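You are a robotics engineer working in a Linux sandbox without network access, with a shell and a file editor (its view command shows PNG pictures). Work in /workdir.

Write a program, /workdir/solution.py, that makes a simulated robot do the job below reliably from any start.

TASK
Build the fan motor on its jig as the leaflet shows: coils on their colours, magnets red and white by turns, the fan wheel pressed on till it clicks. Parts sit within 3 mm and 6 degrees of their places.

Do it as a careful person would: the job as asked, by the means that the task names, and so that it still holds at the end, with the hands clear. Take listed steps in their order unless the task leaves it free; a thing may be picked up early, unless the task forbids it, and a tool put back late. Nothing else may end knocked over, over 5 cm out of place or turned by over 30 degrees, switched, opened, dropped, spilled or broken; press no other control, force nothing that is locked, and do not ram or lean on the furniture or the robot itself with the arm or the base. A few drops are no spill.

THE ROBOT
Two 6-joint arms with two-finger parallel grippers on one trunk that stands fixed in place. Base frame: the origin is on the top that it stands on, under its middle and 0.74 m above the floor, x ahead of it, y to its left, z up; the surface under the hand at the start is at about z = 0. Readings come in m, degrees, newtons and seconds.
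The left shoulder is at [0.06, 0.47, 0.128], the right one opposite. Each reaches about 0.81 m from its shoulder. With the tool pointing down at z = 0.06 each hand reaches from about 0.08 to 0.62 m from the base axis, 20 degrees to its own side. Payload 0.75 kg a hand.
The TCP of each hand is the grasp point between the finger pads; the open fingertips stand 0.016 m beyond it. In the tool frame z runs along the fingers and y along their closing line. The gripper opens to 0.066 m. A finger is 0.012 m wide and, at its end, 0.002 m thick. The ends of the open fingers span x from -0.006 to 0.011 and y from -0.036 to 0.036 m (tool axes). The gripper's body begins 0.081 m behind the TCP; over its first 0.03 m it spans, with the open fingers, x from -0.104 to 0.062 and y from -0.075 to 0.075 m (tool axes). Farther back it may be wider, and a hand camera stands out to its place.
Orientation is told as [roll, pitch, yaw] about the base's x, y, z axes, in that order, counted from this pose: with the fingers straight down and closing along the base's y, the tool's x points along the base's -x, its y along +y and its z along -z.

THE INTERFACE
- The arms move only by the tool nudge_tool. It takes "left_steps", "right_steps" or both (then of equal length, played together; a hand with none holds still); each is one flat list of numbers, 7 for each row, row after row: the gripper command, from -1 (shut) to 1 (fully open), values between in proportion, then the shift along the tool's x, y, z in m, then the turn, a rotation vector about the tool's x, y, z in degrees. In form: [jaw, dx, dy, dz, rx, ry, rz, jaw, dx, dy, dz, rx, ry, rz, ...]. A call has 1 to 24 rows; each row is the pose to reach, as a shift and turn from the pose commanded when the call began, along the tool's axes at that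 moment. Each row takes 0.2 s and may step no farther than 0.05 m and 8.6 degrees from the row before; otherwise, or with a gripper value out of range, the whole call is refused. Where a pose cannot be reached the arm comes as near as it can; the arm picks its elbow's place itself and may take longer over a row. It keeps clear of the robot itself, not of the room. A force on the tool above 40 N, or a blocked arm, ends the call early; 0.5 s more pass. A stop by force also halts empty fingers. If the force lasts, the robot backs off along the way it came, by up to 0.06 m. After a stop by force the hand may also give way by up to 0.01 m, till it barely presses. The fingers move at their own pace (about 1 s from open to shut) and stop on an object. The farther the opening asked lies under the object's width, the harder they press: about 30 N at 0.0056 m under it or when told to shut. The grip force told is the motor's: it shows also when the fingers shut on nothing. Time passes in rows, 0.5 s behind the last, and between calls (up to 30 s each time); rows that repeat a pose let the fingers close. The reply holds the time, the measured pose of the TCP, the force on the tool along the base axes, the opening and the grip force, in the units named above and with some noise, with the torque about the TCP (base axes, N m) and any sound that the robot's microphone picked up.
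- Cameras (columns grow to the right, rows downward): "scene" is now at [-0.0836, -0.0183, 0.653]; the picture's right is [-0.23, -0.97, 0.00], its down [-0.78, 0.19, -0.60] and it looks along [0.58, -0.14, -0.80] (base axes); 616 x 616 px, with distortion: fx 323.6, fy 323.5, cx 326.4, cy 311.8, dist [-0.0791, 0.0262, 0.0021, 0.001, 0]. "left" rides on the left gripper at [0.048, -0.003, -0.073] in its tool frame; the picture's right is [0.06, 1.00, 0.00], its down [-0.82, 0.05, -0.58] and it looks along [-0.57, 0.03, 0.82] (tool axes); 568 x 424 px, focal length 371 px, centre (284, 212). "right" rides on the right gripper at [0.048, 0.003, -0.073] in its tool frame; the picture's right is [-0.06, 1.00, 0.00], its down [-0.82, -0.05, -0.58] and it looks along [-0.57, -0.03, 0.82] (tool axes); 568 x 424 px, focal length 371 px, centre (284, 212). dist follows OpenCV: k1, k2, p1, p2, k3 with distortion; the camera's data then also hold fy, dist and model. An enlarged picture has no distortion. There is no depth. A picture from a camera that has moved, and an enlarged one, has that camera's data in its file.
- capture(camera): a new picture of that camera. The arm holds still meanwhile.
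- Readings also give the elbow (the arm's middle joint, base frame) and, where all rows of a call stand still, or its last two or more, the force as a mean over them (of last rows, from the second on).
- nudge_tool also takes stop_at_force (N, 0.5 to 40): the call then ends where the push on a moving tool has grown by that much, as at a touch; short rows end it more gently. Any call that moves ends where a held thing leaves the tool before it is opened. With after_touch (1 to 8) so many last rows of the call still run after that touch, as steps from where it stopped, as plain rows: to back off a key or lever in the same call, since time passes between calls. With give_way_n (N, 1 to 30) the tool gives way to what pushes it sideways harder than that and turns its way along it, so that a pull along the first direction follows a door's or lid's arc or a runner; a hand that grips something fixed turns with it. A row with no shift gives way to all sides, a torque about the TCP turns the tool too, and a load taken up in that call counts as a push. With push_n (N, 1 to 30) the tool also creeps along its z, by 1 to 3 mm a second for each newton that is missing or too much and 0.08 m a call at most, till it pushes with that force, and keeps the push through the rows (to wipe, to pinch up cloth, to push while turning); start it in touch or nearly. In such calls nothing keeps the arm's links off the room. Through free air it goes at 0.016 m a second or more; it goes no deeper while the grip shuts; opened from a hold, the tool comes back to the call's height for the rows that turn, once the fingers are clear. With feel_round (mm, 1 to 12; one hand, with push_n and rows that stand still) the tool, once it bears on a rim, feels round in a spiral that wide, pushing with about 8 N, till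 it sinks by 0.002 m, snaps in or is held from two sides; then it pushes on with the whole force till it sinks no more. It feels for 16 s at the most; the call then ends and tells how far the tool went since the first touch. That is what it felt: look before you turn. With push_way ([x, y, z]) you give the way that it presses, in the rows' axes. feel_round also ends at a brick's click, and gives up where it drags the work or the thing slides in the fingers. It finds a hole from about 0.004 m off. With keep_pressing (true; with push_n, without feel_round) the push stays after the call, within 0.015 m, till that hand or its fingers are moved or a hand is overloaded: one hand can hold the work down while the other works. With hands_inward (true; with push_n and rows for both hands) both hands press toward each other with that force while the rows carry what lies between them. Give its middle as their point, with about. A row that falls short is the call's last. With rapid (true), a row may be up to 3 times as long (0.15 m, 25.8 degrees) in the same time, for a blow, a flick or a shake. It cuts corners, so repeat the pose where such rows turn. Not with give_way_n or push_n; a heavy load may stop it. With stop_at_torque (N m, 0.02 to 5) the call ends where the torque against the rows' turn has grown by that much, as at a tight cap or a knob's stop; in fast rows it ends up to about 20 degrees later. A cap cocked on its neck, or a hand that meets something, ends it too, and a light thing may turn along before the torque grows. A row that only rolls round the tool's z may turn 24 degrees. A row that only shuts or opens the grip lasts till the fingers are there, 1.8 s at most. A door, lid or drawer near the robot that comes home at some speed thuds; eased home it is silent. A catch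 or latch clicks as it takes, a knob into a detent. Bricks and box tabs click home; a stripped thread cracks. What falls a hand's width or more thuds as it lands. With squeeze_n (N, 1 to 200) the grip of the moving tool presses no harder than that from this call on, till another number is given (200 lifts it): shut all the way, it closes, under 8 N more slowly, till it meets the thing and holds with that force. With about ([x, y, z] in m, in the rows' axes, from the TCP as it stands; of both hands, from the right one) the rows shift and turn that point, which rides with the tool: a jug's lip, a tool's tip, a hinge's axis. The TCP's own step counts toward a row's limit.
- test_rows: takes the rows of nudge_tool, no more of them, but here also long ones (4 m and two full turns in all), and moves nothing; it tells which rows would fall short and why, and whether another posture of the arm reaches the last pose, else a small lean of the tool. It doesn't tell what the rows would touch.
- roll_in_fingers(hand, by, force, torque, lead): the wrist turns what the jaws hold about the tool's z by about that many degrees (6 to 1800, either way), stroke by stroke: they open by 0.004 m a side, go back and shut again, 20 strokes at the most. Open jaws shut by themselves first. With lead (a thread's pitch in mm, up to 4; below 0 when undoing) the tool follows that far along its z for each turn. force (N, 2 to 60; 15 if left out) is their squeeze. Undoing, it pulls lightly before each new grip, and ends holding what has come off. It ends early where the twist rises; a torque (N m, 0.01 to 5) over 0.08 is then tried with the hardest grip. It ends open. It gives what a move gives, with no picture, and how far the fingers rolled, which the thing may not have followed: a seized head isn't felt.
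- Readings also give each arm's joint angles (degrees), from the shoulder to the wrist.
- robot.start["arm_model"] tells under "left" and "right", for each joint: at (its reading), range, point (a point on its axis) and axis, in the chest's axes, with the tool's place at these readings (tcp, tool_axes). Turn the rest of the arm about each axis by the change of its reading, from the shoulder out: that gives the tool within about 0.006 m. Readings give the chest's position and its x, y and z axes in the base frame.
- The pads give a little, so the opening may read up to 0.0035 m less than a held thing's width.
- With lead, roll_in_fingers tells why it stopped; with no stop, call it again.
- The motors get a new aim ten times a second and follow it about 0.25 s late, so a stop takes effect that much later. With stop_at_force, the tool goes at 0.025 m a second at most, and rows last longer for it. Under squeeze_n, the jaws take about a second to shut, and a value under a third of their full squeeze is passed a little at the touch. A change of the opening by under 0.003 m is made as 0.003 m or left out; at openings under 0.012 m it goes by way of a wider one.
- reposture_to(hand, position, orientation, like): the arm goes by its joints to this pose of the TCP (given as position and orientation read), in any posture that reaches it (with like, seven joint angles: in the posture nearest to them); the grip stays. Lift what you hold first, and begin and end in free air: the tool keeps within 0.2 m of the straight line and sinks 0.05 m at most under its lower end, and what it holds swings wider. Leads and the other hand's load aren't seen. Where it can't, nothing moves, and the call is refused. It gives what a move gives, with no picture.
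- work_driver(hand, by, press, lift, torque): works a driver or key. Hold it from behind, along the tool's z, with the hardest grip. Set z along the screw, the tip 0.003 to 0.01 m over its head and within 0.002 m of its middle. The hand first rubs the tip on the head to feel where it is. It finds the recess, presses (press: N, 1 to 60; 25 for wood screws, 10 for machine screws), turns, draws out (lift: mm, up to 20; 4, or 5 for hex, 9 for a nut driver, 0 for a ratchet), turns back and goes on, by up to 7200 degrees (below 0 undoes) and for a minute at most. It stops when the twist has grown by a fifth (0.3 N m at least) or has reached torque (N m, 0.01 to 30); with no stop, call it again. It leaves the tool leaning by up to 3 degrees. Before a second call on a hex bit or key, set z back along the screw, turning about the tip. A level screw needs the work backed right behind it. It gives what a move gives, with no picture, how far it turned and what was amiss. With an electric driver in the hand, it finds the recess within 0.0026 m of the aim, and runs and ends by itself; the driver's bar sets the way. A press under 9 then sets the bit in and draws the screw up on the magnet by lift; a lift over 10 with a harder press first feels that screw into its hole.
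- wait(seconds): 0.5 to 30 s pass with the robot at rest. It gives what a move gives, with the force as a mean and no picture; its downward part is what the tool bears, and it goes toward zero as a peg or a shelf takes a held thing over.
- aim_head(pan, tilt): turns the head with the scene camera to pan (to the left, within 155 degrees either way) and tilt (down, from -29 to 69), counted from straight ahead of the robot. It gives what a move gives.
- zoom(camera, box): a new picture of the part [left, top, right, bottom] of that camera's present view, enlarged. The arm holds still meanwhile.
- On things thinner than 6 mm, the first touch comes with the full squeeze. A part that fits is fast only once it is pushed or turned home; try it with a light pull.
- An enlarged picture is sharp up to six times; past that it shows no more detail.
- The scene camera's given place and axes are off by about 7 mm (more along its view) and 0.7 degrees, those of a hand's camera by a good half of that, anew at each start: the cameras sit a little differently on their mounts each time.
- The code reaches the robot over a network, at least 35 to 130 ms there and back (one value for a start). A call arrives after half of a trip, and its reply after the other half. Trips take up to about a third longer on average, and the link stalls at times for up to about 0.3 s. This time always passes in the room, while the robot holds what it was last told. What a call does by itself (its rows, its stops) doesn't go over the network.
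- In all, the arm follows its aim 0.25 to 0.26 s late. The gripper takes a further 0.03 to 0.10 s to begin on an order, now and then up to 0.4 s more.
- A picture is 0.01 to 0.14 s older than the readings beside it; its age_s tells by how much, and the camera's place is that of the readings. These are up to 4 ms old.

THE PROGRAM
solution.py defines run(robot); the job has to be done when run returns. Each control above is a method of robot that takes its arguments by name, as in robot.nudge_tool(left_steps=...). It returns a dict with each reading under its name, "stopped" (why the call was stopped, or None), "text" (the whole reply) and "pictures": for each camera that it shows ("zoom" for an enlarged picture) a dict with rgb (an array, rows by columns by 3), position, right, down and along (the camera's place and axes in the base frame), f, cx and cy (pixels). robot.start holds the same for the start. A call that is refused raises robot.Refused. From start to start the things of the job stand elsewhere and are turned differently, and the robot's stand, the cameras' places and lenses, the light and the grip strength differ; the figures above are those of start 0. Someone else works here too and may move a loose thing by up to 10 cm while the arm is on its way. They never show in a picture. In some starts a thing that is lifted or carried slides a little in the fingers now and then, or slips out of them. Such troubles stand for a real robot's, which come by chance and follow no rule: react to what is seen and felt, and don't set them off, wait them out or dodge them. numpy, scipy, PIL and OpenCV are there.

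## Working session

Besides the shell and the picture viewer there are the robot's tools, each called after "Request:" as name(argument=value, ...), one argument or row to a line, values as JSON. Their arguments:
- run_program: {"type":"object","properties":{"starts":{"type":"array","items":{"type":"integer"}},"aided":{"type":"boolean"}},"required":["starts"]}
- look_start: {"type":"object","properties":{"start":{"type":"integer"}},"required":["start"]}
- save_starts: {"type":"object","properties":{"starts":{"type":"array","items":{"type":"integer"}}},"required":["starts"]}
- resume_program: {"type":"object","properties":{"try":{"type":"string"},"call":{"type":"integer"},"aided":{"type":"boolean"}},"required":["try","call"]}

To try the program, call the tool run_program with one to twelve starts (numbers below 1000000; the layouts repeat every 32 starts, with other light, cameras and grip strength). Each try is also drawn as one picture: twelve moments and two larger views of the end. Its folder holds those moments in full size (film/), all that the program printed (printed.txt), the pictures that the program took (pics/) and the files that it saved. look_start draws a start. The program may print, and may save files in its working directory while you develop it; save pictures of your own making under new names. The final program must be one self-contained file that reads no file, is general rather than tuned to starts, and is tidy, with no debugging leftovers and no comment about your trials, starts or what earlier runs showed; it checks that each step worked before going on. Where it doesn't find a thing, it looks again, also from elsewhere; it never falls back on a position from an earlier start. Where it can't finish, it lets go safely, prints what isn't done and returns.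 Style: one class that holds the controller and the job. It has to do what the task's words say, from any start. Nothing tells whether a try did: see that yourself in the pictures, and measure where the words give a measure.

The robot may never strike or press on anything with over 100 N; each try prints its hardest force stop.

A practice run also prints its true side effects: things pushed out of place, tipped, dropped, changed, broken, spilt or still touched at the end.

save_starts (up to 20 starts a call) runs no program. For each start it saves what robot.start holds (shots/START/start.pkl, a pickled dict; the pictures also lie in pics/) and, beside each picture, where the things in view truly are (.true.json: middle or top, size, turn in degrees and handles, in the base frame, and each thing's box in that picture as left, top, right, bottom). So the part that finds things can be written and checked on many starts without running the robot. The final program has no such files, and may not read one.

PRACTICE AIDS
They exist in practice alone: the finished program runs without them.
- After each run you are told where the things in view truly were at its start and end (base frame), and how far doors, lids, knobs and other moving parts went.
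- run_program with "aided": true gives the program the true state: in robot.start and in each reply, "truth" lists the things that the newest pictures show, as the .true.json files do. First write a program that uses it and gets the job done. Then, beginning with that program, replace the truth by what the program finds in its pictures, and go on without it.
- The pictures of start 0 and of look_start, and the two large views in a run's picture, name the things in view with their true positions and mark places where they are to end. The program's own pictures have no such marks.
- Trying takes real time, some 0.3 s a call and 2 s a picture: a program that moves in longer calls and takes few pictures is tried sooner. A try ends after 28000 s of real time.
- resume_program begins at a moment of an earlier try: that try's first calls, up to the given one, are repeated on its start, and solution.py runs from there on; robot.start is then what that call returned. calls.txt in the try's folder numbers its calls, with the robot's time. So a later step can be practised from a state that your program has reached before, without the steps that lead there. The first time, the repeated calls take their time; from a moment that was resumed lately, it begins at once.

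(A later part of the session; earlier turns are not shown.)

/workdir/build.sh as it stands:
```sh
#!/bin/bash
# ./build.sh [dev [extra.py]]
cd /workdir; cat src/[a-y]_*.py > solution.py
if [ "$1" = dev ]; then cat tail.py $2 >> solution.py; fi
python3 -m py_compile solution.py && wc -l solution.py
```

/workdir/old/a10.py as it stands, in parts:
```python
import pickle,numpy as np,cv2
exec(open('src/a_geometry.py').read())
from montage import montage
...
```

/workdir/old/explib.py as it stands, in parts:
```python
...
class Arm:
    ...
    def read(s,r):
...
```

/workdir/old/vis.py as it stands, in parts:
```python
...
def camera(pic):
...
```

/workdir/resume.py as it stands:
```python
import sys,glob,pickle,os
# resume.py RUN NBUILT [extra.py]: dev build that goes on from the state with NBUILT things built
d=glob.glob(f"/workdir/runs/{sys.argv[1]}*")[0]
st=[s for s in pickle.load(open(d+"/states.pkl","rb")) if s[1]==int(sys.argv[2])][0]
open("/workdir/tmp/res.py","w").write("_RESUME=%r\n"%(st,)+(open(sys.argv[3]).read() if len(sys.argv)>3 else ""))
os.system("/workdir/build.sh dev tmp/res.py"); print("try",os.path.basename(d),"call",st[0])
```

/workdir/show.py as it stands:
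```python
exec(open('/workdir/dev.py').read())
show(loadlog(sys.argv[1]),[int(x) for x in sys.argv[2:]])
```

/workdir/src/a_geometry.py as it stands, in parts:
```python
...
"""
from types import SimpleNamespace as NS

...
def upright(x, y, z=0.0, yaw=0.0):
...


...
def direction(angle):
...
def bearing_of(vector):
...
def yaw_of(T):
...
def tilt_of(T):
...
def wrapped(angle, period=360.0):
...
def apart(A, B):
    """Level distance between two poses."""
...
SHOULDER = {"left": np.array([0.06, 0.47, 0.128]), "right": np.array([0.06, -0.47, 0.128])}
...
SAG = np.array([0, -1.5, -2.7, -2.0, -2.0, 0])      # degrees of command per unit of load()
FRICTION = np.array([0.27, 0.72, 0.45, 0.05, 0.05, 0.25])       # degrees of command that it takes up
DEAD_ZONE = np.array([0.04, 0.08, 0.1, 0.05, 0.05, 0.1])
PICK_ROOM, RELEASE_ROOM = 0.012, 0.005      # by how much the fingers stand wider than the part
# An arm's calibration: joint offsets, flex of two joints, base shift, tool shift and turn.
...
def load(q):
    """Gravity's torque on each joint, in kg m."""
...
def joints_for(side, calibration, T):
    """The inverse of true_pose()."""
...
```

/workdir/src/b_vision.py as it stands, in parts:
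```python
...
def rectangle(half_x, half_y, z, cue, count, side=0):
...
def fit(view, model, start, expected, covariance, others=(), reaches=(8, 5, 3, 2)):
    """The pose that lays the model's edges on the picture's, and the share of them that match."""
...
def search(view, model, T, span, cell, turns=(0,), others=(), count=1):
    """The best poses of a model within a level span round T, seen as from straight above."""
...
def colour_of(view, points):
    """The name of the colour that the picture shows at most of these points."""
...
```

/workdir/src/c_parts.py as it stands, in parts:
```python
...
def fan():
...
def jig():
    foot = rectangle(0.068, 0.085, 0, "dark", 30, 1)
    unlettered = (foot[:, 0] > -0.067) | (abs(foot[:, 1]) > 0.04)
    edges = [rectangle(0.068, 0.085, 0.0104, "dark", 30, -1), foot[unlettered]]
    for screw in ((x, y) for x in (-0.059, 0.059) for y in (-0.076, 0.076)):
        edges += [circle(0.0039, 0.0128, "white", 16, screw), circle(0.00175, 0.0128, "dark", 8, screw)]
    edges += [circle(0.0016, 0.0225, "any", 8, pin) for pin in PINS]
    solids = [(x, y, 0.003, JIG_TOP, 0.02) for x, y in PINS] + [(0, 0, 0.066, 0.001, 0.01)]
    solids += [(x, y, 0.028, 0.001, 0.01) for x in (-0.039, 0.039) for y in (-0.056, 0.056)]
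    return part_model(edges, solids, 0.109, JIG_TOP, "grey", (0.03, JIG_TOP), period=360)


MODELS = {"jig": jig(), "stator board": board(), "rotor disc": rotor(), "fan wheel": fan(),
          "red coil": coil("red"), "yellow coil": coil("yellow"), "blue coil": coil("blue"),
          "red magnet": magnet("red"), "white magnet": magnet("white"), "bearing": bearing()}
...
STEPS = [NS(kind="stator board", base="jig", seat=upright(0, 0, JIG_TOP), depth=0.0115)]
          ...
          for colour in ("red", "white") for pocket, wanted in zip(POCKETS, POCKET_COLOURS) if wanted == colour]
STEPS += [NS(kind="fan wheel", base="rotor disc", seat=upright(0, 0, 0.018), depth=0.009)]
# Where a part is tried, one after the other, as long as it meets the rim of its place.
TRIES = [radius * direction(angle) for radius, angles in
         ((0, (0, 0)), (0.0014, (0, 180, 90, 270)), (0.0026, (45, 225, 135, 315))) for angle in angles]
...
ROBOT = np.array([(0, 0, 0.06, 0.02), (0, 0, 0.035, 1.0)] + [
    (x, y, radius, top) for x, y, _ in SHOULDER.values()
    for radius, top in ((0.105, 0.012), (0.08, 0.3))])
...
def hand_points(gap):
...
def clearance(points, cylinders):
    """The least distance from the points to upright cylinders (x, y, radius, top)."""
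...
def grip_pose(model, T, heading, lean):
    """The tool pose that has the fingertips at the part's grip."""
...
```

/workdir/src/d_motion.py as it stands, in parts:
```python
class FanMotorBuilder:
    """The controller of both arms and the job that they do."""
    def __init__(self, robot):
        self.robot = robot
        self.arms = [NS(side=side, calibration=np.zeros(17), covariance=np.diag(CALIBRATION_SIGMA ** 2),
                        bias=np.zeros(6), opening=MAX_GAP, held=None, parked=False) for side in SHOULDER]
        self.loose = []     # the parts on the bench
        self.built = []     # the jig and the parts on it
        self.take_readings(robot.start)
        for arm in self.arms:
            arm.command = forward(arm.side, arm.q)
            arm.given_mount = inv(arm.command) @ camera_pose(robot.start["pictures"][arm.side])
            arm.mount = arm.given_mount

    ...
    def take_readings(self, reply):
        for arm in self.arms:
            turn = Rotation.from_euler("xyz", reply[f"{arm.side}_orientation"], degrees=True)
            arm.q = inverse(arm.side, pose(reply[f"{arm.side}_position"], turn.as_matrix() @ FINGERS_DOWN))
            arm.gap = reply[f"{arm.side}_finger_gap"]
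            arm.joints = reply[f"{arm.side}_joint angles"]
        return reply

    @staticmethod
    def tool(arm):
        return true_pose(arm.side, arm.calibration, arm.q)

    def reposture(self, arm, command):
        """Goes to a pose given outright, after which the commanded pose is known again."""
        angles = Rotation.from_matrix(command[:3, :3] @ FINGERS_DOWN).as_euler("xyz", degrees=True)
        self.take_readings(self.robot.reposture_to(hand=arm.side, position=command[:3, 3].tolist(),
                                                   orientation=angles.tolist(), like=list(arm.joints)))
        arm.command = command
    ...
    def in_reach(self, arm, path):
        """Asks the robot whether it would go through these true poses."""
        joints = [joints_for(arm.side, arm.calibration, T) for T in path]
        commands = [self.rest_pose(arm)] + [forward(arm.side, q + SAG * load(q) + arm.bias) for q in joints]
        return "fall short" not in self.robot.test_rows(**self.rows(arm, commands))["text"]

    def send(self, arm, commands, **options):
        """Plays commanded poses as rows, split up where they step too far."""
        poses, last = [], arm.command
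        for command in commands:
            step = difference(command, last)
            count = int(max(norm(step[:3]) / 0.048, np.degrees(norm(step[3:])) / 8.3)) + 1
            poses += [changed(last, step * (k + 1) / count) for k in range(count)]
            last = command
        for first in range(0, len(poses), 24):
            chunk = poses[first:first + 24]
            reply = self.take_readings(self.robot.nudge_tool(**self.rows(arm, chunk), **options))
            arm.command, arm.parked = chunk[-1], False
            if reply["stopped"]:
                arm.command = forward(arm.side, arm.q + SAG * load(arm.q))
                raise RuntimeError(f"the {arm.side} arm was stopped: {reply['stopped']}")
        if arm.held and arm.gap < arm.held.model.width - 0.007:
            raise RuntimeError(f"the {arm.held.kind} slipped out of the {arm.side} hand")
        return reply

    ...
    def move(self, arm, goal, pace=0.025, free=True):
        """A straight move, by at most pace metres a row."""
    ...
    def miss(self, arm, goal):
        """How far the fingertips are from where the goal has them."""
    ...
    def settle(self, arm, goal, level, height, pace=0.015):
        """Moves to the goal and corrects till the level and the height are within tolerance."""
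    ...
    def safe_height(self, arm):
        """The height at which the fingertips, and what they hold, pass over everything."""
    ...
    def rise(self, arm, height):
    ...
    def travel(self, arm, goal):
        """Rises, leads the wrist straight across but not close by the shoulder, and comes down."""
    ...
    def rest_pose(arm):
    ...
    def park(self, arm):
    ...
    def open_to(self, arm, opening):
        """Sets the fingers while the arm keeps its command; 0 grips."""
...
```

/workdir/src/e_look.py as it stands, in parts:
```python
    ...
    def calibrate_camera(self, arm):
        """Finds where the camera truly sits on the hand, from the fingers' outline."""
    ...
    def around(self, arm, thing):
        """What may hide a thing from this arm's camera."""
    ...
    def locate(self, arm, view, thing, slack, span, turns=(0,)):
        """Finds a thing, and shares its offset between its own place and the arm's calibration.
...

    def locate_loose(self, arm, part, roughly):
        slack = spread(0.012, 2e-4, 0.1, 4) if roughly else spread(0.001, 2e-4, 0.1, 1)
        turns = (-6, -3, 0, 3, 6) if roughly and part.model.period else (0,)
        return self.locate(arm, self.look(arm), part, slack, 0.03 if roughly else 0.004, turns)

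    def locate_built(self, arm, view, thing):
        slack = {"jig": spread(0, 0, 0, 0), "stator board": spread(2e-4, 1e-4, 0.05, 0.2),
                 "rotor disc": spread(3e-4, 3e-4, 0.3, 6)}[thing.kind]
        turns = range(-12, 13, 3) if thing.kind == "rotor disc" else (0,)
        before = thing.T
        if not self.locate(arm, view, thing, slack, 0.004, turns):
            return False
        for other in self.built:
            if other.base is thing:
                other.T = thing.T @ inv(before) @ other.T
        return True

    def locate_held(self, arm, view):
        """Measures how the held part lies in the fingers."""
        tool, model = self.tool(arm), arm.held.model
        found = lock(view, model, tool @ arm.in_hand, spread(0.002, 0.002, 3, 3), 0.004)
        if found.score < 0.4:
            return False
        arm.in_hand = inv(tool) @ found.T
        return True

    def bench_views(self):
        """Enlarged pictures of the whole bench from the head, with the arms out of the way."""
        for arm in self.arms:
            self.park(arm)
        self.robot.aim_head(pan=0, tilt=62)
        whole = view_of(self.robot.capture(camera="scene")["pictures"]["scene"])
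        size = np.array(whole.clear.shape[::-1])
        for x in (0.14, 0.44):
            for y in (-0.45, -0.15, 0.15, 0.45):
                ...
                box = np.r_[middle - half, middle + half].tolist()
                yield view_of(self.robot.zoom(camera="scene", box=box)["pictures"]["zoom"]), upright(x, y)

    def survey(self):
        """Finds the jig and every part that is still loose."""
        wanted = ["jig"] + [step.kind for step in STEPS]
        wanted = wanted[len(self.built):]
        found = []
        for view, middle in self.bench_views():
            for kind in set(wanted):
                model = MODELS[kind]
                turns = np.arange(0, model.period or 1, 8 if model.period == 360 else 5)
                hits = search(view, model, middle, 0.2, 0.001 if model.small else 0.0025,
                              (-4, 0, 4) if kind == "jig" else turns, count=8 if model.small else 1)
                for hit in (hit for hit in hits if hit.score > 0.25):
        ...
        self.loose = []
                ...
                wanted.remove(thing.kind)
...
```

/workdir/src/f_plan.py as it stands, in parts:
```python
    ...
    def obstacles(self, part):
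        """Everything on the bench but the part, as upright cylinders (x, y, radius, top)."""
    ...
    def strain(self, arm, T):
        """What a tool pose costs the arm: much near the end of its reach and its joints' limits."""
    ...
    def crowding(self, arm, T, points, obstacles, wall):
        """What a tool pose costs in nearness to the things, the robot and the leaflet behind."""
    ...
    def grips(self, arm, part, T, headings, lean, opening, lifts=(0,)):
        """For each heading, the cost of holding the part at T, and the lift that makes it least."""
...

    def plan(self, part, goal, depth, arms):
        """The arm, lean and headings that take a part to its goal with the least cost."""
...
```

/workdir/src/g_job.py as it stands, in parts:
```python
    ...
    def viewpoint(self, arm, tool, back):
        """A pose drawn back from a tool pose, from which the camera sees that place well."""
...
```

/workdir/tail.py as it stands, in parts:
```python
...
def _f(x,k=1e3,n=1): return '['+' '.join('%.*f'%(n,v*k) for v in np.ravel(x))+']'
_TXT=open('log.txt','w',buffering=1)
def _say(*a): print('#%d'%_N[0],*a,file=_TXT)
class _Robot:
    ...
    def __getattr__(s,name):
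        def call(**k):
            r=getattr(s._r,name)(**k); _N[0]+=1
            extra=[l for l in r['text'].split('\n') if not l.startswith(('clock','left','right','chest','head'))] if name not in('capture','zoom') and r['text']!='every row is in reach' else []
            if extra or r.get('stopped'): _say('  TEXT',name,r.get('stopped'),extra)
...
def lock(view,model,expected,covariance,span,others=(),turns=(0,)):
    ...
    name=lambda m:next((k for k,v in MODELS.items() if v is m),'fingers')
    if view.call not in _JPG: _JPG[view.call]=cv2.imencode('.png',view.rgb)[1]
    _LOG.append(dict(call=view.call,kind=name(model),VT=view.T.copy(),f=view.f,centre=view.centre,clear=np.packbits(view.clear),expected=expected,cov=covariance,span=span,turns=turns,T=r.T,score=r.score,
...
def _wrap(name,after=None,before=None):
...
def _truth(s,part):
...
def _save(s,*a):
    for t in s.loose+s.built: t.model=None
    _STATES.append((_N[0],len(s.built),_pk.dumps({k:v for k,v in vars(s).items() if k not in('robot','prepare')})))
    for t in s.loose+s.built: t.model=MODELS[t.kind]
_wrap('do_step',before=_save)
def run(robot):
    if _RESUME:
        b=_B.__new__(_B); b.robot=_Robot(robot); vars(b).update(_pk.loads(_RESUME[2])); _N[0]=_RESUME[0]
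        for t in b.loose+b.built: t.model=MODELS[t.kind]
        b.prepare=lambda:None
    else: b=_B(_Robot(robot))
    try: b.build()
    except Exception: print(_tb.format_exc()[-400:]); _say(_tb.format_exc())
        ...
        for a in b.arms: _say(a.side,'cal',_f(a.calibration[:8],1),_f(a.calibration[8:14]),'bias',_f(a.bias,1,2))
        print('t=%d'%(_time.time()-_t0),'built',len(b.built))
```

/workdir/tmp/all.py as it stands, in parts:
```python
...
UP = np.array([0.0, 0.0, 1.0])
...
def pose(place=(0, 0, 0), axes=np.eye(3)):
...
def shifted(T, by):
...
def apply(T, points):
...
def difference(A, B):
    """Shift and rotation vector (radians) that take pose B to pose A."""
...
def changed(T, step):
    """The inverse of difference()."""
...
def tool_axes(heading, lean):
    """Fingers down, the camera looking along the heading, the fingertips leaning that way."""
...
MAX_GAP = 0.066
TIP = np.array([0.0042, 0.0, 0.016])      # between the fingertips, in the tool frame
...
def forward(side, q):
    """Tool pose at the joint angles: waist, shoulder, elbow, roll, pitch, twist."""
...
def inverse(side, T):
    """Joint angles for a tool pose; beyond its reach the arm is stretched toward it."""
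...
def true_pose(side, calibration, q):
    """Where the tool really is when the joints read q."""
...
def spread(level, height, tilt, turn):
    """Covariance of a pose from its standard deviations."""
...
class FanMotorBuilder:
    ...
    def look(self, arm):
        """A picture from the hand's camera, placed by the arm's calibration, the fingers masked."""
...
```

```bash
cd /workdir && python3 show.py 020 499 501 515 526 490 494; cat > x.py <<'E'
def _build(self):
    arm=self.arms[1]; fan=self.built[-1]
    top=apply(fan.T,(0,0,.025))
    axes=tool_axes(60,0)
    arm.opening=0
    g=pose(top-axes@TIP,axes)
    self.move(arm,shifted(g,.015*UP)); self.open_to(arm,0)
    self.settle(arm,shifted(g,.003*UP),.001,.001)
    self.move(arm,shifted(g,-.002*UP),free=False)
    _say('touch',_f(self.miss(arm,g)),self.robot.last['right_force'])
    for n in (8,15,22,30):
        r=self.robot.nudge_tool(right_steps=[-1,0,0,0,0,0,0]*12,push_n=n); self.take_readings(r)
        _say('push',n,_f(self.miss(arm,g)),r['right_force'],r['clock'],_truth(self,fan))
        if 'click' in r['text']: break
    _say(r['text'])
    self.reposture(arm,shifted(forward(arm.side,arm.q),.05*UP))
    _say('after',_f(self.miss(arm,g)))
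    arm.opening=MAX_GAP
    self.move(arm,self.viewpoint(arm,g,.05))
    v=self.look(arm); lock(v,fan.model,fan.T,spread(.002,.004,3,3),.004); self.park(arm)
    _say(_truth(self,fan))
_B.build=_build
E
python3 resume.py 020 20 x.py
```

```text
1086 solution.py
try 020_start3 call 526
```

View /workdir/tmp/m.png

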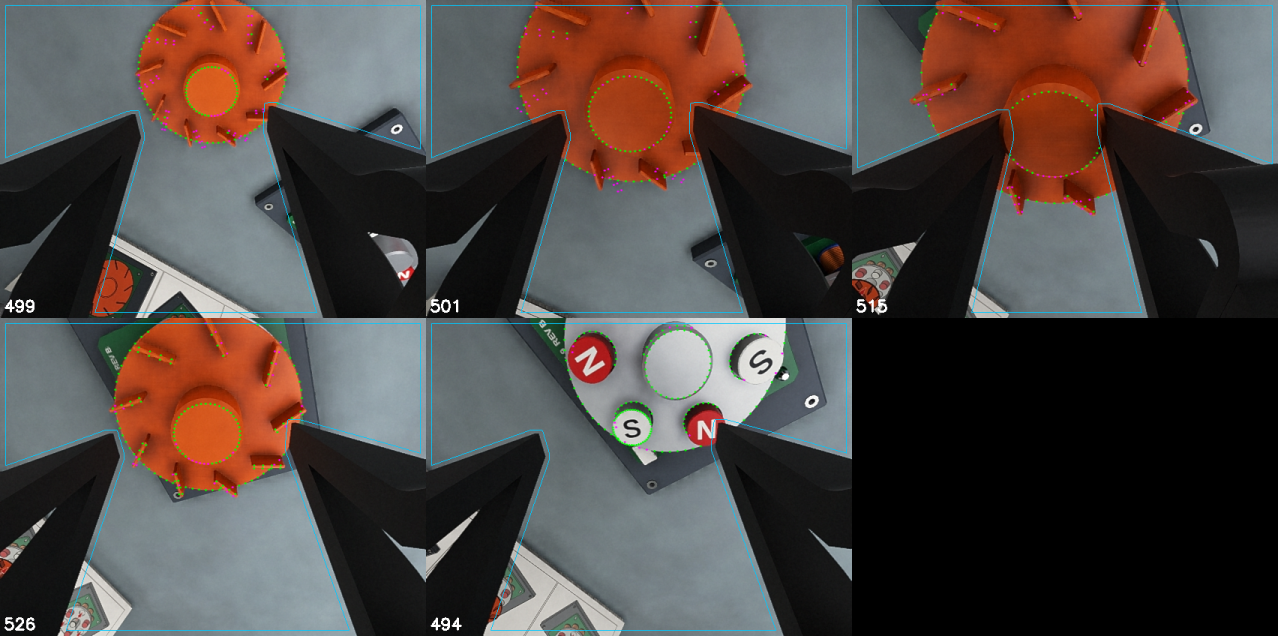

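Request:
resume_program(
  try="020_start3",
  call=526,
  aided=true,
)

```text
start 3: the program ran to its end; ended at 540 s after 12 calls; force stops 0; side effects: none; picture: runs/021_start3/film.png
truly, at the start (base frame, m): stator board middle [0.387, 0.113, 0.017], turned 1.0 degrees; red coil middle [0.063, 0.065, 0.008], turned -155.0 degrees; yellow coil middle [0.198, 0.168, 0.008], turned -102.0 degrees; blue coil middle [0.259, 0.172, 0.008], turned 103.0 degrees; red coil middle [0.173, 0.239, 0.008], turned -67.0 degrees; yellow coil middle [0.384, 0.328, 0.008], turned -96.0 degrees; blue coil middle [0.111, 0.166, 0.008], turned -25.0 degrees; red coil middle [0.444, 0.282, 0.008], turned 9.0 degrees; yellow coil middle [0.256, 0.246, 0.008], turned 176.0 degrees; blue coil middle [0.346, 0.258, 0.008], turned -122.0 degrees; double row bearing middle [0.151, -0.054, 0.006], turned 70.0 degrees; rotor disc middle [0.121, -0.211, 0.014], turned -38.0 degrees; red magnet middle [0.095, -0.351, 0.007], turned 118.0 degrees; white magnet middle [0.217, -0.392, 0.007], turned -28.0 degrees; red magnet middle [0.165, -0.331, 0.007], turned 41.0 degrees; white magnet middle [0.255, -0.463, 0.007], turned 59.0 degrees
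truly, at the end (base frame, m): stator board middle [0.29, -0.05, 0.029], turned -90.0 degrees; rotor disc middle [0.291, -0.049, 0.048], turned -34.0 degrees; fan wheel middle [0.291, -0.049, 0.065], turned 165.0 degrees; parts bin middle [0.645, 0.48, 0.035], turned -91.0 degrees; parts bin middle [0.645, -0.58, 0.035], turned -91.0 degrees
t=151 built 20
```

```bash
cd /workdir && cut -c1-330 runs/021_start3/log.txt | head -40
```

```text
#528    gap 0.0 -> 0.0
#529    settle 1 [-0.1 0.4 0.6]
#530 touch [0.1 -0.1 0.3] [0.7, 0.9, 6.0]
#531 push 8 [0.2 0.2 0.1] [-0.5, 1.3, 9.2] 527.1 [([0.291, -0.05, 0.066], [0.053, 0.079], 165.0, 0)]
#532 push 15 [0.6 1.0 0.1] [-2.2, -2.0, 15.0] 530.1 [([0.292, -0.049, 0.066], [0.052, 0.08], 165.0, 1)]
#533 push 22 [1.0 2.3 0.2] [-1.9, -3.3, 22.7] 533.0 [([0.292, -0.048, 0.066], [0.05, 0.082], 165.0, 3)]
#534   TEXT nudge_tool None ['heard: snap']
#534 push 30 [0.8 2.7 -0.9] [-4.7, -6.4, 32.1] 536.0 [([0.292, -0.048, 0.065], [0.049, 0.081], 165.0, 3)]
#534 clock: 536.0
left_position: [0.3293, 0.4703, 0.2354]
left_orientation: [-0.1, 0.8, 0.1]
left_force: [0.5, -0.3, 0.8]
left_mean force: [-0.02, -0.07, 0.04]
left_ft_torque: [0.0, -0.01, 0.01]
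left_finger_gap: 0.0659
left_gripper_force: 0.1
left_joint angles: [-0.1, -16.4, 0.0, 105.9, 0.1, 91.4, -0.1]
left_elbow: [0.0321, 0.47, 0.4332]
right_position: [0.2914, -0.0421, 0.0964]
right_orientation: [1.4, -2.8, 57.8]
right_force: [-4.7, -6.4, 32.1]
right_mean force: [-4.42, -6.36, 30.55]
right_ft_torque: [-0.57, 0.25, 0.05]
right_finger_gap: 0.0
right_gripper_force: 25.8
right_joint angles: [61.1, 26.2, 0.0, 78.3, 1.2, 72.6, 2.9]
right_elbow: [0.15, -0.3069, 0.371]
right joints allow a turn about the tool's z of: [170.0, -170.0]
chest position: [0.0003, -0.0, 0.1279]
chest axes: [[1.0, 0.0, 0.0003], [0.0, 1.0, 0.0], [-0.0003, 0.0, 1.0]]
head pan, tilt: [-0.1, 62.1]
heard: snap
#535 after [-0.7 -0.8 28.0]
#537    lock  fan wheel s0.76 n102 [-0.6 0.8 -1.0] [-0.1 0.0 0.1]
#538 [([0.291, -0.049, 0.065], [0.052, 0.078], 165.0, 0)]
#538 left cal [-1.8 0.3 0.1 3.2 -0.0 2.6 -0.2 -0.3] [6.3 -4.8 2.1 -0.4 -0.3 -0.2] bias [-0.05 -0.13 0.16 0.01 -0.02 -0.02]
#538 right cal [-0.2 0.4 0.4 -1.5 0.2 -1.9 -0.2 0.8] [-3.8 -3.0 3.6 -0.9 0.4 -0.3] bias [0.05 -0.14 0.32 -0.04 -0.13 0.06]
```

```bash
cd /workdir
cat > x.py <<'E'
def _build(self):
    arm=self.arms[1]; fan=self.built[-1]
    top=apply(fan.T,(0,0,.025))
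    axes=tool_axes(60,0)
    arm.opening=0
    g=pose(top-axes@TIP,axes)
    self.move(arm,shifted(g,.015*UP)); self.open_to(arm,0)
    self.settle(arm,shifted(g,.002*UP),.001,.001)
    self.move(arm,shifted(g,-.002*UP),free=False)
    _say('touch',_f(self.miss(arm,g)),self.robot.last['right_force'])
    q=arm.q.copy(); tip=lambda q:apply(true_pose(arm.side,arm.calibration,q),TIP)
    J=np.array([(tip(q+.01*e)-tip(q))/np.radians(.01) for e in np.eye(6)])
    C=np.array([.5,.153,.275,.2,.2,0]); base=inverse(arm.side,arm.command); t0=tip(q)
    for n in (6,12,18,24,30,36,42,48,54):
        F=np.array([0,0,-n]); cmd=forward(arm.side,base+C*(J@F))
        try: r=self.send(arm,[changed(arm.command,difference(cmd,arm.command)*k) for k in (.5,1,1)])
        except RuntimeError as e: _say(e); _say(self.robot.last['text'][-300:],self.robot.last['right_force'],_f(tip(arm.q)-t0)); break
        _say('push',n,_f(tip(arm.q)-t0),r['right_force'],_f(difference(cmd,forward(arm.side,base))[:3]),_truth(self,fan))
    self.reposture(arm,shifted(forward(arm.side,arm.q),.05*UP))
    _say('after',_f(self.miss(arm,g)))
    self.park(arm)
    _say(_truth(self,fan))
_B.build=_build
E
python3 resume.py 020 20 x.py
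```

```text
1087 solution.py
try 020_start3 call 526
```

Request:
resume_program(
  try="020_start3",
  call=526,
  aided=true,
)

```text
start 3: the program ran to its end; ended at 537 s after 15 calls; force stops 1, the hardest at 42 N; side effects: none; picture: runs/022_start3/film.png
truly, at the start (base frame, m): stator board middle [0.387, 0.113, 0.017], turned 1.0 degrees; red coil middle [0.063, 0.065, 0.008], turned -155.0 degrees; yellow coil middle [0.198, 0.168, 0.008], turned -102.0 degrees; blue coil middle [0.259, 0.172, 0.008], turned 103.0 degrees; red coil middle [0.173, 0.239, 0.008], turned -67.0 degrees; yellow coil middle [0.384, 0.328, 0.008], turned -96.0 degrees; blue coil middle [0.111, 0.166, 0.008], turned -25.0 degrees; red coil middle [0.444, 0.282, 0.008], turned 9.0 degrees; yellow coil middle [0.256, 0.246, 0.008], turned 176.0 degrees; blue coil middle [0.346, 0.258, 0.008], turned -122.0 degrees; double row bearing middle [0.151, -0.054, 0.006], turned 70.0 degrees; rotor disc middle [0.121, -0.211, 0.014], turned -38.0 degrees; red magnet middle [0.095, -0.351, 0.007], turned 118.0 degrees; white magnet middle [0.217, -0.392, 0.007], turned -28.0 degrees; red magnet middle [0.165, -0.331, 0.007], turned 41.0 degrees; white magnet middle [0.255, -0.463, 0.007], turned 59.0 degrees
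truly, at the end (base frame, m): stator board middle [0.29, -0.05, 0.029], turned -90.0 degrees; rotor disc middle [0.291, -0.051, 0.048], turned -34.0 degrees; fan wheel middle [0.291, -0.051, 0.065], turned 164.0 degrees; parts bin middle [0.645, 0.48, 0.035], turned -91.0 degrees; parts bin middle [0.645, -0.58, 0.035], turned -91.0 degrees
t=30 built 20
```

```bash
cd /workdir && grep -v " cal " runs/022_start3/log.txt | cut -c1-330 | head -40
```

```text
#528    gap 0.0 -> 0.0
#529    settle 1 [-0.6 -0.0 0.5]
#530 touch [-0.5 0.1 0.2] [0.6, 2.7, 9.6]
#531 push 6 [-0.1 -0.4 -0.1] [-0.6, -2.0, 10.3] [-1.2 -2.2 -6.1] [([0.291, -0.05, 0.066], [0.053, 0.079], 164.0, 0)]
#532 push 12 [-0.0 -0.3 -0.3] [-0.3, 1.2, 17.5] [-2.5 -4.4 -12.2] [([0.291, -0.05, 0.066], [0.053, 0.079], 164.0, 0)]
#533 push 18 [-0.2 -0.5 -0.4] [0.7, 3.4, 21.2] [-3.8 -6.7 -18.2] [([0.291, -0.051, 0.066], [0.053, 0.079], 164.0, 0)]
#534   TEXT nudge_tool None ['heard: snap']
#534 push 24 [-0.5 -0.5 -1.4] [-0.3, 1.1, 23.6] [-5.1 -9.1 -24.2] [([0.291, -0.051, 0.065], [0.052, 0.078], 164.0, 1)]
#535 push 30 [-0.6 -0.5 -1.4] [2.6, 4.5, 29.6] [-6.5 -11.6 -30.1] [([0.291, -0.051, 0.065], [0.052, 0.078], 164.0, 0)]
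#536 push 36 [-0.6 -0.7 -1.5] [2.4, 4.4, 31.5] [-7.9 -14.1 -35.9] [([0.291, -0.051, 0.065], [0.052, 0.078], 164.0, 1)]
#537 push 42 [-0.8 -0.7 -1.6] [1.5, 3.3, 37.7] [-9.3 -16.7 -41.7] [([0.291, -0.051, 0.065], [0.052, 0.078], 164.0, 0)]
#538   TEXT nudge_tool stopped in row 3 (right hand): the force on the tool passed its limit at 42 N (the readings are from after the stop); the commanded pose is now the measured one ['stops so far: 1, the hardest at 42 N', 'stopped in row 3 (right hand): the force on the tool passed its limit at 42 N (the readings are from aft
#538 the right arm was stopped: stopped in row 3 (right hand): the force on the tool passed its limit at 42 N (the readings are from after the stop); the commanded pose is now the measured one
#538 , 0.1279]
chest axes: [[1.0, 0.0, 0.0], [0.0, 1.0, 0.0], [0.0, 0.0, 1.0]]
head pan, tilt: [-0.1, 62.1]
stops so far: 1, the hardest at 42 N
stopped in row 3 (right hand): the force on the tool passed its limit at 42 N (the readings are from after the stop); the commanded pose is now the measured one [0.0, 1.1, 0.3] [-3.3 0.4 -0.9]
#539   TEXT reposture_to None ['stops so far: 1, the hardest at 42 N']
#539 after [-4.4 -3.3 29.0]
#540   TEXT nudge_tool None ['stops so far: 1, the hardest at 42 N']
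#541   TEXT reposture_to None ['stops so far: 1, the hardest at 42 N']
#541 [([0.291, -0.051, 0.065], [0.052, 0.078], 164.0, 0)]
```

```bash
cd /workdir
python3 - <<'E'
s=open('src/a_geometry.py').read()
s=s.replace("PICK_ROOM, RELEASE_ROOM","COMPLIANCE = np.array([0.5, 0.153, 0.275, 0.2, 0.2, 0])     # degrees for each N m\nPICK_ROOM, RELEASE_ROOM")
s=s.rstrip('\n')+'''


def command_for(side, q, extra=0):
    """The pose to command so that the joints come to rest at q."""
    return forward(side, q + SAG * load(q) + extra)


def give(side, q, force):
    """The turn of each joint's command that makes the fingertips press with this force."""
    tip = apply(forward(side, q), TIP)
    levers = [(apply(forward(side, q + 0.01 * joint), TIP) - tip) / np.radians(0.01) for joint in np.eye(6)]
    return COMPLIANCE * (np.array(levers) @ force)
'''
open('src/a_geometry.py','w').write(s)

s=open('src/b_vision.py').read()
s=s.lstrip('\n'); s='\n\n'+s.rstrip('\n')+'''


def recognise(view, kinds, middle, span):
    """The things of these kinds that stand on the bench within a level span round the middle."""
    found = []
    for kind in set(kinds):
        model = MODELS[kind]
        turns = (-4, 0, 4) if kind == "jig" else np.arange(0, model.period or 1, 8 if model.period == 360 else 4)
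        for hit in search(view, model, upright(*middle), span, 0.001 if model.small else 0.0025, turns,
                          count=8 if model.small else 1):
            if hit.score > 0.25:
                result = fit(view, model, hit.T, hit.T, spread(0.005, 0.004, 1, 5), reaches=(6, 4, 3, 2))
                if result.score > 0.55 and colour_of(view, apply(result.T, model.patch)) == model.colour:
                    found.append(NS(kind=kind, model=model, step=None, merit=result.score + hit.score,
                                    T=upright(*hit.T[:2, 3], 0, yaw_of(result.T))))
    return found


def distinct(found, known):
    """The best of the found things that overlap neither each other nor a known thing."""
    kept = []
    for thing in sorted(found, key=lambda thing: (thing.model.small, -thing.merit)):
        if all(apart(thing.T, other.T) > 0.75 * (thing.model.radius + other.model.radius) for other in known + kept):
            kept.append(thing)
    return kept
'''
open('src/b_vision.py','w').write(s)

s=open('src/c_parts.py').read()
s=s.replace('seat=upright(0, 0, 0.018), depth=0.009)','seat=upright(0, 0, 0.019), depth=0.0085)')
s=s.replace('rectangle(0.068, 0.085, 0, "dark", 30, 1)','rectangle(0.068, 0.085, 0, "dark", 50, 1)').replace('0.0104, "dark", 30, -1)','0.0104, "dark", 50, -1)')
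open('src/c_parts.py','w').write(s)

s=open('src/d_motion.py').read()
s=s.replace('''        self.take_readings(robot.start)
''','''        self.clicked = False
        self.take_readings(robot.start)
''')
s=s.replace('''            arm.joints = reply[f"{arm.side}_joint angles"]
''','''            arm.joints = reply[f"{arm.side}_joint angles"]
        self.clicked |= bool(re.search("heard:.*(snap|click)", reply.get("text", "")))
''')
s=s.replace("[forward(arm.side, q + SAG * load(q) + arm.bias) for q in joints]","[command_for(arm.side, q, arm.bias) for q in joints]")
s=s.replace("arm.command = forward(arm.side, arm.q + SAG * load(arm.q))\n","arm.command = forward(arm.side, arm.q)\n")
s=s.replace('''    @staticmethod
    def rows(''','''    def draw_back(self, arm):
        """Lifts the hand clear after trouble, when the commanded pose may not be what was sent."""
        q = joints_for(arm.side, arm.calibration, shifted(self.tool(arm), 0.03 * UP))
        try:
            self.reposture(arm, command_for(arm.side, q, FRICTION * np.sign(q - arm.q)))
        except self.robot.Refused:
            self.reposture(arm, self.rest_pose(arm))

    @staticmethod
    def rows(''')
open('src/d_motion.py','w').write(s)
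s=open('src/a_geometry.py').read()
s=s.replace('from types import','import re\nfrom types import')
open('src/a_geometry.py','w').write(s)

s=open('src/e_look.py').read()
s=s.replace("if other.base is thing:","if other.step and other.step.base == thing.kind:")
a=s.index("    def locate_loose("); b=s.index("    def locate_built(")
s=s[:a]+'''    def locate_loose(self, arm, view, part, roughly):
        slack = spread(0.012, 2e-4, 0.1, 6) if roughly else spread(0.001, 2e-4, 0.1, 1)
        turns = range(-18, 19, 3) if roughly and part.model.period else (0,)
        return self.locate(arm, view, part, slack, 0.03 if roughly else 0.004, turns)

    def locate_neighbours(self, view, part):
        """Corrects the places of the small parts that stand round a part."""
        others = [other for other in self.loose if other.model.small and other is not part]
        found = recognise(view, [other.kind for other in others], part.T[:2, 3], part.model.radius + 0.05)
        for seen in distinct(found, self.built + [other for other in self.loose if not other.model.small] + [part]):
            alike = [other for other in others if other.kind == seen.kind and apart(other.T, seen.T) < 0.12]
            if alike:
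                known = min(alike, key=lambda other: apart(other.T, seen.T))
                known.T, others = seen.T, [other for other in others if other is not known]

'''+s[b:]
s=s.replace('''        found = lock(view, model, tool @ arm.in_hand, spread(0.002, 0.002, 3, 3), 0.004)
''','''        found = lock(view, model, tool @ arm.as_gripped, spread(0.002, 0.002, 3, 3), 0.006)
''')
s=s.replace('["zoom"]), upright(x, y)','["zoom"]), (x, y)')
a=s.index("    def survey(")
s=s[:a]+'''    def survey(self):
        """Finds the jig and the parts that are still loose; returns the kinds that it misses."""
        wanted = [step.kind for step in self.steps_left()] + ([] if self.built else ["jig"])
        found = [thing for view, middle in self.bench_views() for thing in recognise(view, wanted, middle, 0.2)]
        self.loose = []
        for thing in distinct(found, self.built):
            if thing.kind in wanted:
                wanted.remove(thing.kind)
                (self.built if thing.kind == "jig" else self.loose).append(thing)
        return wanted
'''
open('src/e_look.py','w').write(s)

s=open('src/f_plan.py').read()
a=s.index("    def plan(")
s=s[:a]+'''    def ways(self, part, start, goal, depth=0.0):
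        """Arms, leans and headings that take a part from start to goal, the cheapest first."""
        headings = np.arange(-180, 180, 10)
        turn = wrapped(yaw_of(goal) - yaw_of(start)) if part.model.period else 0
        fits = (headings[:, None] - headings) % (part.model.period or 10) == 0
        lifts = np.arange(0, max(depth - 0.004, 0.001), 0.003)
        ways = [NS(cost=np.inf)]
        for lean in (0, 8, -10, 15, -20, 21, 27, -30, 33):
            for arm in self.arms:
                pick, _ = self.grips(arm, part, start, headings, lean, PICK_ROOM)
                if pick.min() + (lean / 18) ** 2 >= ways[0].cost + 2:
                    continue
                place, lift = self.grips(arm, part, goal, headings + turn, lean, RELEASE_ROOM, lifts)
                costs = np.where(fits, pick[:, None] + place + (lean / 18) ** 2, np.inf)
                ways += [NS(cost=costs[i, j], arm=arm, part=part, lean=lean, pick=headings[i],
                            place=headings[j] + turn, lift=lift[j]) for i, j in enumerate(costs.argmin(1))]
                ways.sort(key=lambda way: way.cost)
        return ways

    def plan(self, part, goal, depth=0.0):
        """The cheapest way to the goal that the robot agrees to and that has not failed before."""
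        for way in self.ways(part, part.T, goal, depth)[:40]:
            if way.cost == np.inf:
                break
            grip = grip_pose(part.model, part.T, way.pick, way.lean)
            if any(norm(difference(grip, T) * (30, 30, 30, 2, 2, 2)) < 0.5 for T in self.failed_grips):
                continue
            inward = 0.006 * direction(bearing_of(SHOULDER[way.arm.side] - grip[:3, 3]))
            if self.in_reach(way.arm, [self.viewpoint(way.arm, grip, 0.06), shifted(grip, inward)]):
                return way
        return NS(cost=np.inf, part=part)

    def free_spots(self, part, near):
        """Places on the bench, well apart and with room for the part, the nearest to a point first."""
        things = [(*thing.T[:2, 3], thing.model.radius, 1) for thing in self.built + self.loose if thing is not part]
        cylinders = np.vstack([things, ROBOT + (0, 0, 0.04, 1)])
        grid = np.array([(x, y, 0) for x in np.arange(0.1, 0.45, 0.01) for y in np.arange(-0.4, 0.41, 0.01)])
        room = np.array([clearance(point[None], cylinders) for point in grid]) - part.model.radius
        merit = np.minimum(room, 0.035) - 0.05 * norm(grid[:, :2] - near, axis=1) - (room < 0.003)
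        spots = []
        while merit.max() > -0.5 and len(spots) < 5:
            spots.append(grid[merit.argmax(), :2])
            merit[norm(grid[:, :2] - spots[-1], axis=1) < 0.08] = -1
        return spots

    def stopover(self, part, goal, depth):
        """The cheapest place to set a part down and grip it anew on its way to the goal."""
        options = [NS(cost=np.inf)]
        for spot in self.free_spots(part, (0.2, 0))[:3]:
            for yaw in range(0, part.model.period or 1, 60):
                T = upright(*spot, 0, yaw)
                options.append(NS(T=T, cost=self.ways(part, part.T, T)[0].cost + self.ways(part, T, goal, depth)[0].cost))
        return min(options, key=lambda option: option.cost)
'''
open('src/f_plan.py','w').write(s)
s=open('src/d_motion.py').read()
s=s.replace("        self.clicked = False\n","        self.failed_grips = []\n        self.clicked = False\n")
open('src/d_motion.py','w').write(s)
E
cat > src/g_job.py <<'E'

    # ------------------------------------------------------------ handling

    def viewpoint(self, arm, tool, back):
        """A pose drawn back from a tool pose, from which the camera sees that place well."""
        T = tool @ pose((0.28 * back, 0, -back))
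        return shifted(T, max(0, self.safe_height(arm) - apply(T, TIP)[2]) * UP)

    def approach(self, plan):
        """Goes over the part and finds it and its neighbours with the hand's camera."""
        arm, part = plan.arm, plan.part
        arm.opening = part.model.width + PICK_ROOM
        grip = grip_pose(part.model, part.T, plan.pick, plan.lean)
        self.travel(arm, self.viewpoint(arm, grip, 0.06 if part.model.small else 0.09))
        view = self.look(arm)
        if not self.locate_loose(arm, view, part, roughly=True):
            raise RuntimeError(f"the {part.kind} is not where it was seen")
        self.locate_neighbours(view, part)

    def pick(self, plan):
        """Grips the part after a close look and lifts it."""
        arm, part, model = plan.arm, plan.part, plan.part.model
        grip = grip_pose(model, part.T, plan.pick, plan.lean)
        self.move(arm, shifted(grip, (model.height - model.grip + 0.01) * UP))
        if not self.locate_loose(arm, self.look(arm), part, roughly=False):
            raise RuntimeError(f"the {part.kind} is no longer in its place")
        grip = grip_pose(model, part.T, plan.pick, plan.lean)
        self.failed_grips.append(grip)
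        self.settle(arm, grip, 0.001, 0.0012, pace=0.01)
        self.open_to(arm, 0)
        if abs(arm.gap - model.width) > 0.005:
            self.open_to(arm, model.width + PICK_ROOM)
            raise RuntimeError(f"the fingers missed the {part.kind}")
        self.failed_grips.pop()
        self.loose = [other for other in self.loose if other is not part]
        arm.held = part
        arm.in_hand = arm.as_gripped = inv(self.tool(arm)) @ part.T
        self.rise(arm, part.T[2, 3] + model.grip + 0.03)
        self.locate_held(arm, self.look(arm))

    def lower(self, arm, seat, floor=0.0):
        """Goes down in short steps to floor above the seat, or till stopped; the height reached."""
        height, stalls = self.miss(arm, seat)[2], 0
        while height > floor + 0.0012 and stalls < 2:
            aim = max(height - 0.0045, floor - 0.001) - 0.002 * stalls
            self.move(arm, shifted(seat, aim * UP), pace=0.002, free=False)
            before, height = height, self.miss(arm, seat)[2]
            stalls = stalls + 1 if height > before - 0.001 else 0
        return height

    def let_go(self, arm):
        """Opens a little, lifts the fingers off the part and draws back to see it."""
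        part, tool = arm.held, self.tool(arm)
        part.T, arm.held = tool @ arm.in_hand, None
        self.open_to(arm, arm.gap + RELEASE_ROOM + 0.001)
        self.move(arm, shifted(tool, (part.model.height - part.model.grip + 0.012) * UP), pace=0.008)
        arm.opening = MAX_GAP
        self.move(arm, self.viewpoint(arm, tool, 0.05))

    def set_down(self, arm, T):
        """Stands the held part on the bench at T."""
        part = arm.held
        self.travel(arm, shifted(T @ inv(arm.in_hand), 0.02 * UP))
        self.locate_held(arm, self.look(arm))
        self.settle(arm, shifted(T @ inv(arm.in_hand), 0.004 * UP), 0.002, 0.002)
        self.lower(arm, T @ inv(arm.in_hand), -0.001)
        self.loose.append(part)
        self.let_go(arm)
        part.T = upright(*part.T[:2, 3], 0, yaw_of(part.T))

    def put(self, plan, step):
        """Lines the held part up over its seat, lowers it in and lets go."""
        arm, part, base = plan.arm, plan.part, self.base_of(step)
        yaw = yaw_of(part.T) + plan.place - plan.pick

        def goal(height):
            seat = base.T @ step.seat
            turn = wrapped(yaw - yaw_of(seat))
            turn -= wrapped(turn, part.model.period) if part.model.period else 0
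            return seat @ upright(0, 0, height, turn) @ inv(arm.in_hand)

        self.travel(arm, goal(step.depth + 0.02))
        for height in (0.006, 0.002):
            view = self.look(arm)
            self.locate_held(arm, view)
            if not self.locate_built(arm, view, base) and base is not self.built[0]:
                self.locate_built(arm, view, self.built[0])
            self.settle(arm, goal(step.depth + height), 0.0007, 0.0015)
        for aside in TRIES:
            seat = shifted(goal(0), aside)
            self.settle(arm, shifted(seat, (step.depth + 0.002) * UP), 0.0007, 0.0015)
            if self.lower(arm, seat, plan.lift) < max(plan.lift + 0.0015, step.depth - 0.004):
                return self.let_go(arm)
            self.rise(arm, apply(seat, TIP)[2] + step.depth + 0.005)
        raise RuntimeError(f"the {part.kind} does not go into its place")

    def seated(self, arm, part, step):
        """Looks whether the part sits in its seat, and notes where it is."""
        view, base = self.look(arm), self.base_of(step)
        seat = base.T @ step.seat
        part.T, part.step = seat @ upright(0, 0, 0, yaw_of(inv(seat) @ part.T)), step
        self.built.append(part)
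        self.locate_built(arm, view, base)
        found = lock(view, part.model, part.T, spread(0.002, 0.004, 3, 3), 0.004, self.around(arm, part))
        off = inv(base.T @ step.seat) @ found.T
        if not part.model.small:
            part.T = found.T
        return found.score > 0.45 and norm(off[:3, 3]) < 0.0025 and tilt_of(off) < 5

    def press(self, arm, part, heading, lean):
        """Presses straight down on the part's middle with shut fingers, ever harder, till it clicks."""
        axes = tool_axes(heading, lean)
        touch = pose(apply(part.T, part.model.height * UP) - axes @ TIP, axes)
        self.travel(arm, shifted(touch, 0.02 * UP))
        self.open_to(arm, 0)
        self.settle(arm, shifted(touch, 0.003 * UP), 0.001, 0.0015)
        self.lower(arm, touch, -0.002)
        q, start = arm.q, inverse(arm.side, arm.command)
        try:
            for force in (6, 12, 18, 24, 30, 35, 64):
                if not self.clicked:
                    self.send(arm, [forward(arm.side, start + give(arm.side, q, -force * UP))] * 3)
            self.send(arm, [forward(arm.side, start)])
            self.move(arm, shifted(touch, 0.02 * UP))
        except RuntimeError:
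            self.draw_back(arm)
        arm.opening = MAX_GAP
        self.move(arm, self.viewpoint(arm, touch, 0.04))

    # ------------------------------------------------------------ the job

    def steps_left(self):
        return [step for step in STEPS if all(thing.step is not step for thing in self.built)]

    def base_of(self, step):
        return next(thing for thing in self.built if thing.kind == step.base)

    def study(self, arm, thing, heading, lean, back=0.08):
        """Looks at a part of the build with the empty hand, which calibrates the arm there."""
        axes = tool_axes(heading, lean)
        arm.opening = MAX_GAP
        self.travel(arm, self.viewpoint(arm, pose(apply(thing.T, thing.model.height * UP) - axes @ TIP, axes), back))
        return self.locate_built(arm, self.look(arm), thing)

    def prepare(self):
        self.survey()
        jig = self.built[0]
        for arm in self.arms:
            self.calibrate_camera(arm)
            outward = bearing_of(jig.T[:3, 3] - SHOULDER[arm.side])
            for turn, lean, back in ((0, 10, 0.14), (60, 0, 0.1), (-60, 0, 0.1)):
                reachable = norm(jig.T[:2, 3] - SHOULDER[arm.side][:2]) < 0.55
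                self.study(arm, jig, outward + turn * (1 if reachable else 0.4), lean if reachable else 22, back)

    def fetch(self, plan, goal, depth=0.0):
        """Picks the part up, by another plan if the close look shows this one to be crowded."""
        part = plan.part

        def crowded():
            return self.grips(plan.arm, part, part.T, [plan.pick], plan.lean, PICK_ROOM)[0, 0]

        expected = crowded()
        self.approach(plan)
        if crowded() > expected + 1.5:
            plan = self.plan(part, goal, depth)
            if plan.cost == np.inf:
                raise RuntimeError(f"no hand gets at the {part.kind}")
            self.approach(plan)
        self.pick(plan)
        return plan

    def choose(self, step):
        """The plan for a step; a part that no single grip suits is first set down elsewhere."""
        goal = self.base_of(step).T @ step.seat
        parts = [part for part in self.loose if part.kind == step.kind]
        if not parts:
            raise RuntimeError(f"no {step.kind} is to be seen")
        plan = min((self.plan(part, goal, step.depth) for part in parts), key=lambda plan: plan.cost)
        if plan.cost > 12:
            stop = self.stopover(plan.part, goal, step.depth)
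            first = self.plan(plan.part, stop.T) if stop.cost < plan.cost - 5 else NS(cost=np.inf)
            if first.cost < np.inf:
                first = self.fetch(first, stop.T)
                self.set_down(first.arm, upright(*stop.T[:2, 3], 0, yaw_of(first.part.T) + first.place - first.pick))
                plan = self.plan(plan.part, goal, step.depth)
        if plan.cost == np.inf:
            raise RuntimeError(f"no hand gets the {step.kind} to its place")
        return plan

    def do_step(self, step):
        base, plan = self.base_of(step), self.choose(step)
        if not plan.part.model.small:
            self.study(plan.arm, base, plan.place, plan.lean, 0.04)
        plan = self.fetch(plan, base.T @ step.seat, step.depth)
        self.put(plan, step)
        self.seated(plan.arm, plan.part, step)
        if step is STEPS[-1]:
            self.clicked = False
            self.press(plan.arm, plan.part, plan.place, plan.lean)

    def put_aside(self, arm):
        """Stands the held part on a free place nearby."""
        part = arm.held
        here = self.tool(arm) @ arm.in_hand
        options = []
        for spot in self.free_spots(part, here[:2, 3]):
            for turn in range(-90, 91, 15):
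                T = upright(*spot, 0, yaw_of(here) + turn)
                tool = T @ inv(arm.in_hand)
                options.append((self.strain(arm, tool) + self.crowding(
                    arm, tool, hand_points(arm.gap + RELEASE_ROOM), self.obstacles(part), np.inf), T))
        self.set_down(arm, min(options, key=lambda option: option[0])[1])

    def free_hands(self):
        """After trouble: lifts the hands clear and sets down what they hold."""
        for arm in self.arms:
            if arm.held and arm.gap < arm.held.model.width - 0.007:
                arm.held = None
            if not arm.parked:
                self.draw_back(arm)
            if arm.held:
                self.put_aside(arm)

    def build(self):
        self.prepare()
        failures = 0
        while self.steps_left() and failures < 4:
            try:
                if failures:
                    self.free_hands()
                    self.survey()
                self.do_step(self.steps_left()[0])
                failures = 0
            except (RuntimeError, self.robot.Refused) as trouble:
                print(f"Trying again, because {trouble}.")
                failures += 1
        for arm in self.arms:
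            self.park(arm)


def run(robot):
    FanMotorBuilder(robot).build()
E
python3 - <<'E'
s=open('/workdir/tail.py').read()
s=s.replace("""if not l.startswith(('clock','left','right','chest','head'))]""","""if not l.startswith(('clock','left_','right_','chest','head','stops so far')) and 'joints allow' not in l]""")
s=s.replace("_wrap('do_step',before=_save)","""_wrap('do_step',before=_save)
_wrap('press',lambda s,r,n,arm,part,*a:_say('PRESSED',s.clicked,n,_truth(s,part)))
_wrap('set_down',before=lambda s,arm,T:_say('SETDOWN',arm.held.kind,_f(T[:2,3],n=0)))
_wrap('free_hands',before=lambda s:_say('FREE_HANDS',[(a.side,a.held and a.held.kind,round(a.gap*1e3,1)) for a in s.arms]))
_print=print
def print(*a,**k):
    _print(*a,**k)
    if 'file' not in k: _say('PRINT',*a)""")
s=s.replace("def _say(*a): print(","def _say(*a): _print(")
s=s.replace("for t in s.loose+s.built: t.model=None","for t in s.loose+s.built: t.model=None; t.step=t.step and [x is t.step for x in STEPS].index(True)+1")
s=s.replace("for t in s.loose+s.built: t.model=MODELS[t.kind]","for t in s.loose+s.built: t.model=MODELS[t.kind]; t.step=t.step and STEPS[t.step-1]")
s=s.replace("for t in b.loose+b.built: t.model=MODELS[t.kind]","for t in b.loose+b.built: t.model=MODELS[t.kind]; t.step=t.step and STEPS[t.step-1]")
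s=s.replace("_JPG[view.call]=cv2.imencode('.png',view.rgb)[1]","_JPG[view.call]=cv2.imencode('.jpg',view.rgb,[cv2.IMWRITE_JPEG_QUALITY,97,cv2.IMWRITE_JPEG_SAMPLING_FACTOR,cv2.IMWRITE_JPEG_SAMPLING_FACTOR_444])[1]")
s=s.replace("        print('t=%d'%(_time.time()-_t0),'built',len(b.built))","        _TXT.flush(); T=open('log.txt').read(); print('t=%d'%(_time.time()-_t0),'built',len(b.built),'clicked',b.clicked,'notseated',T.count('NOT SEATED'),'setdown',T.count('SETDOWN'))")
open('/workdir/tail.py','w').write(s)
E
./build.sh dev; df -h /workdir | tail -1; du -sh runs
```

```text
1260 solution.py
/dev/vda        252G  2.0G   80G   3% /
503M	runs
```

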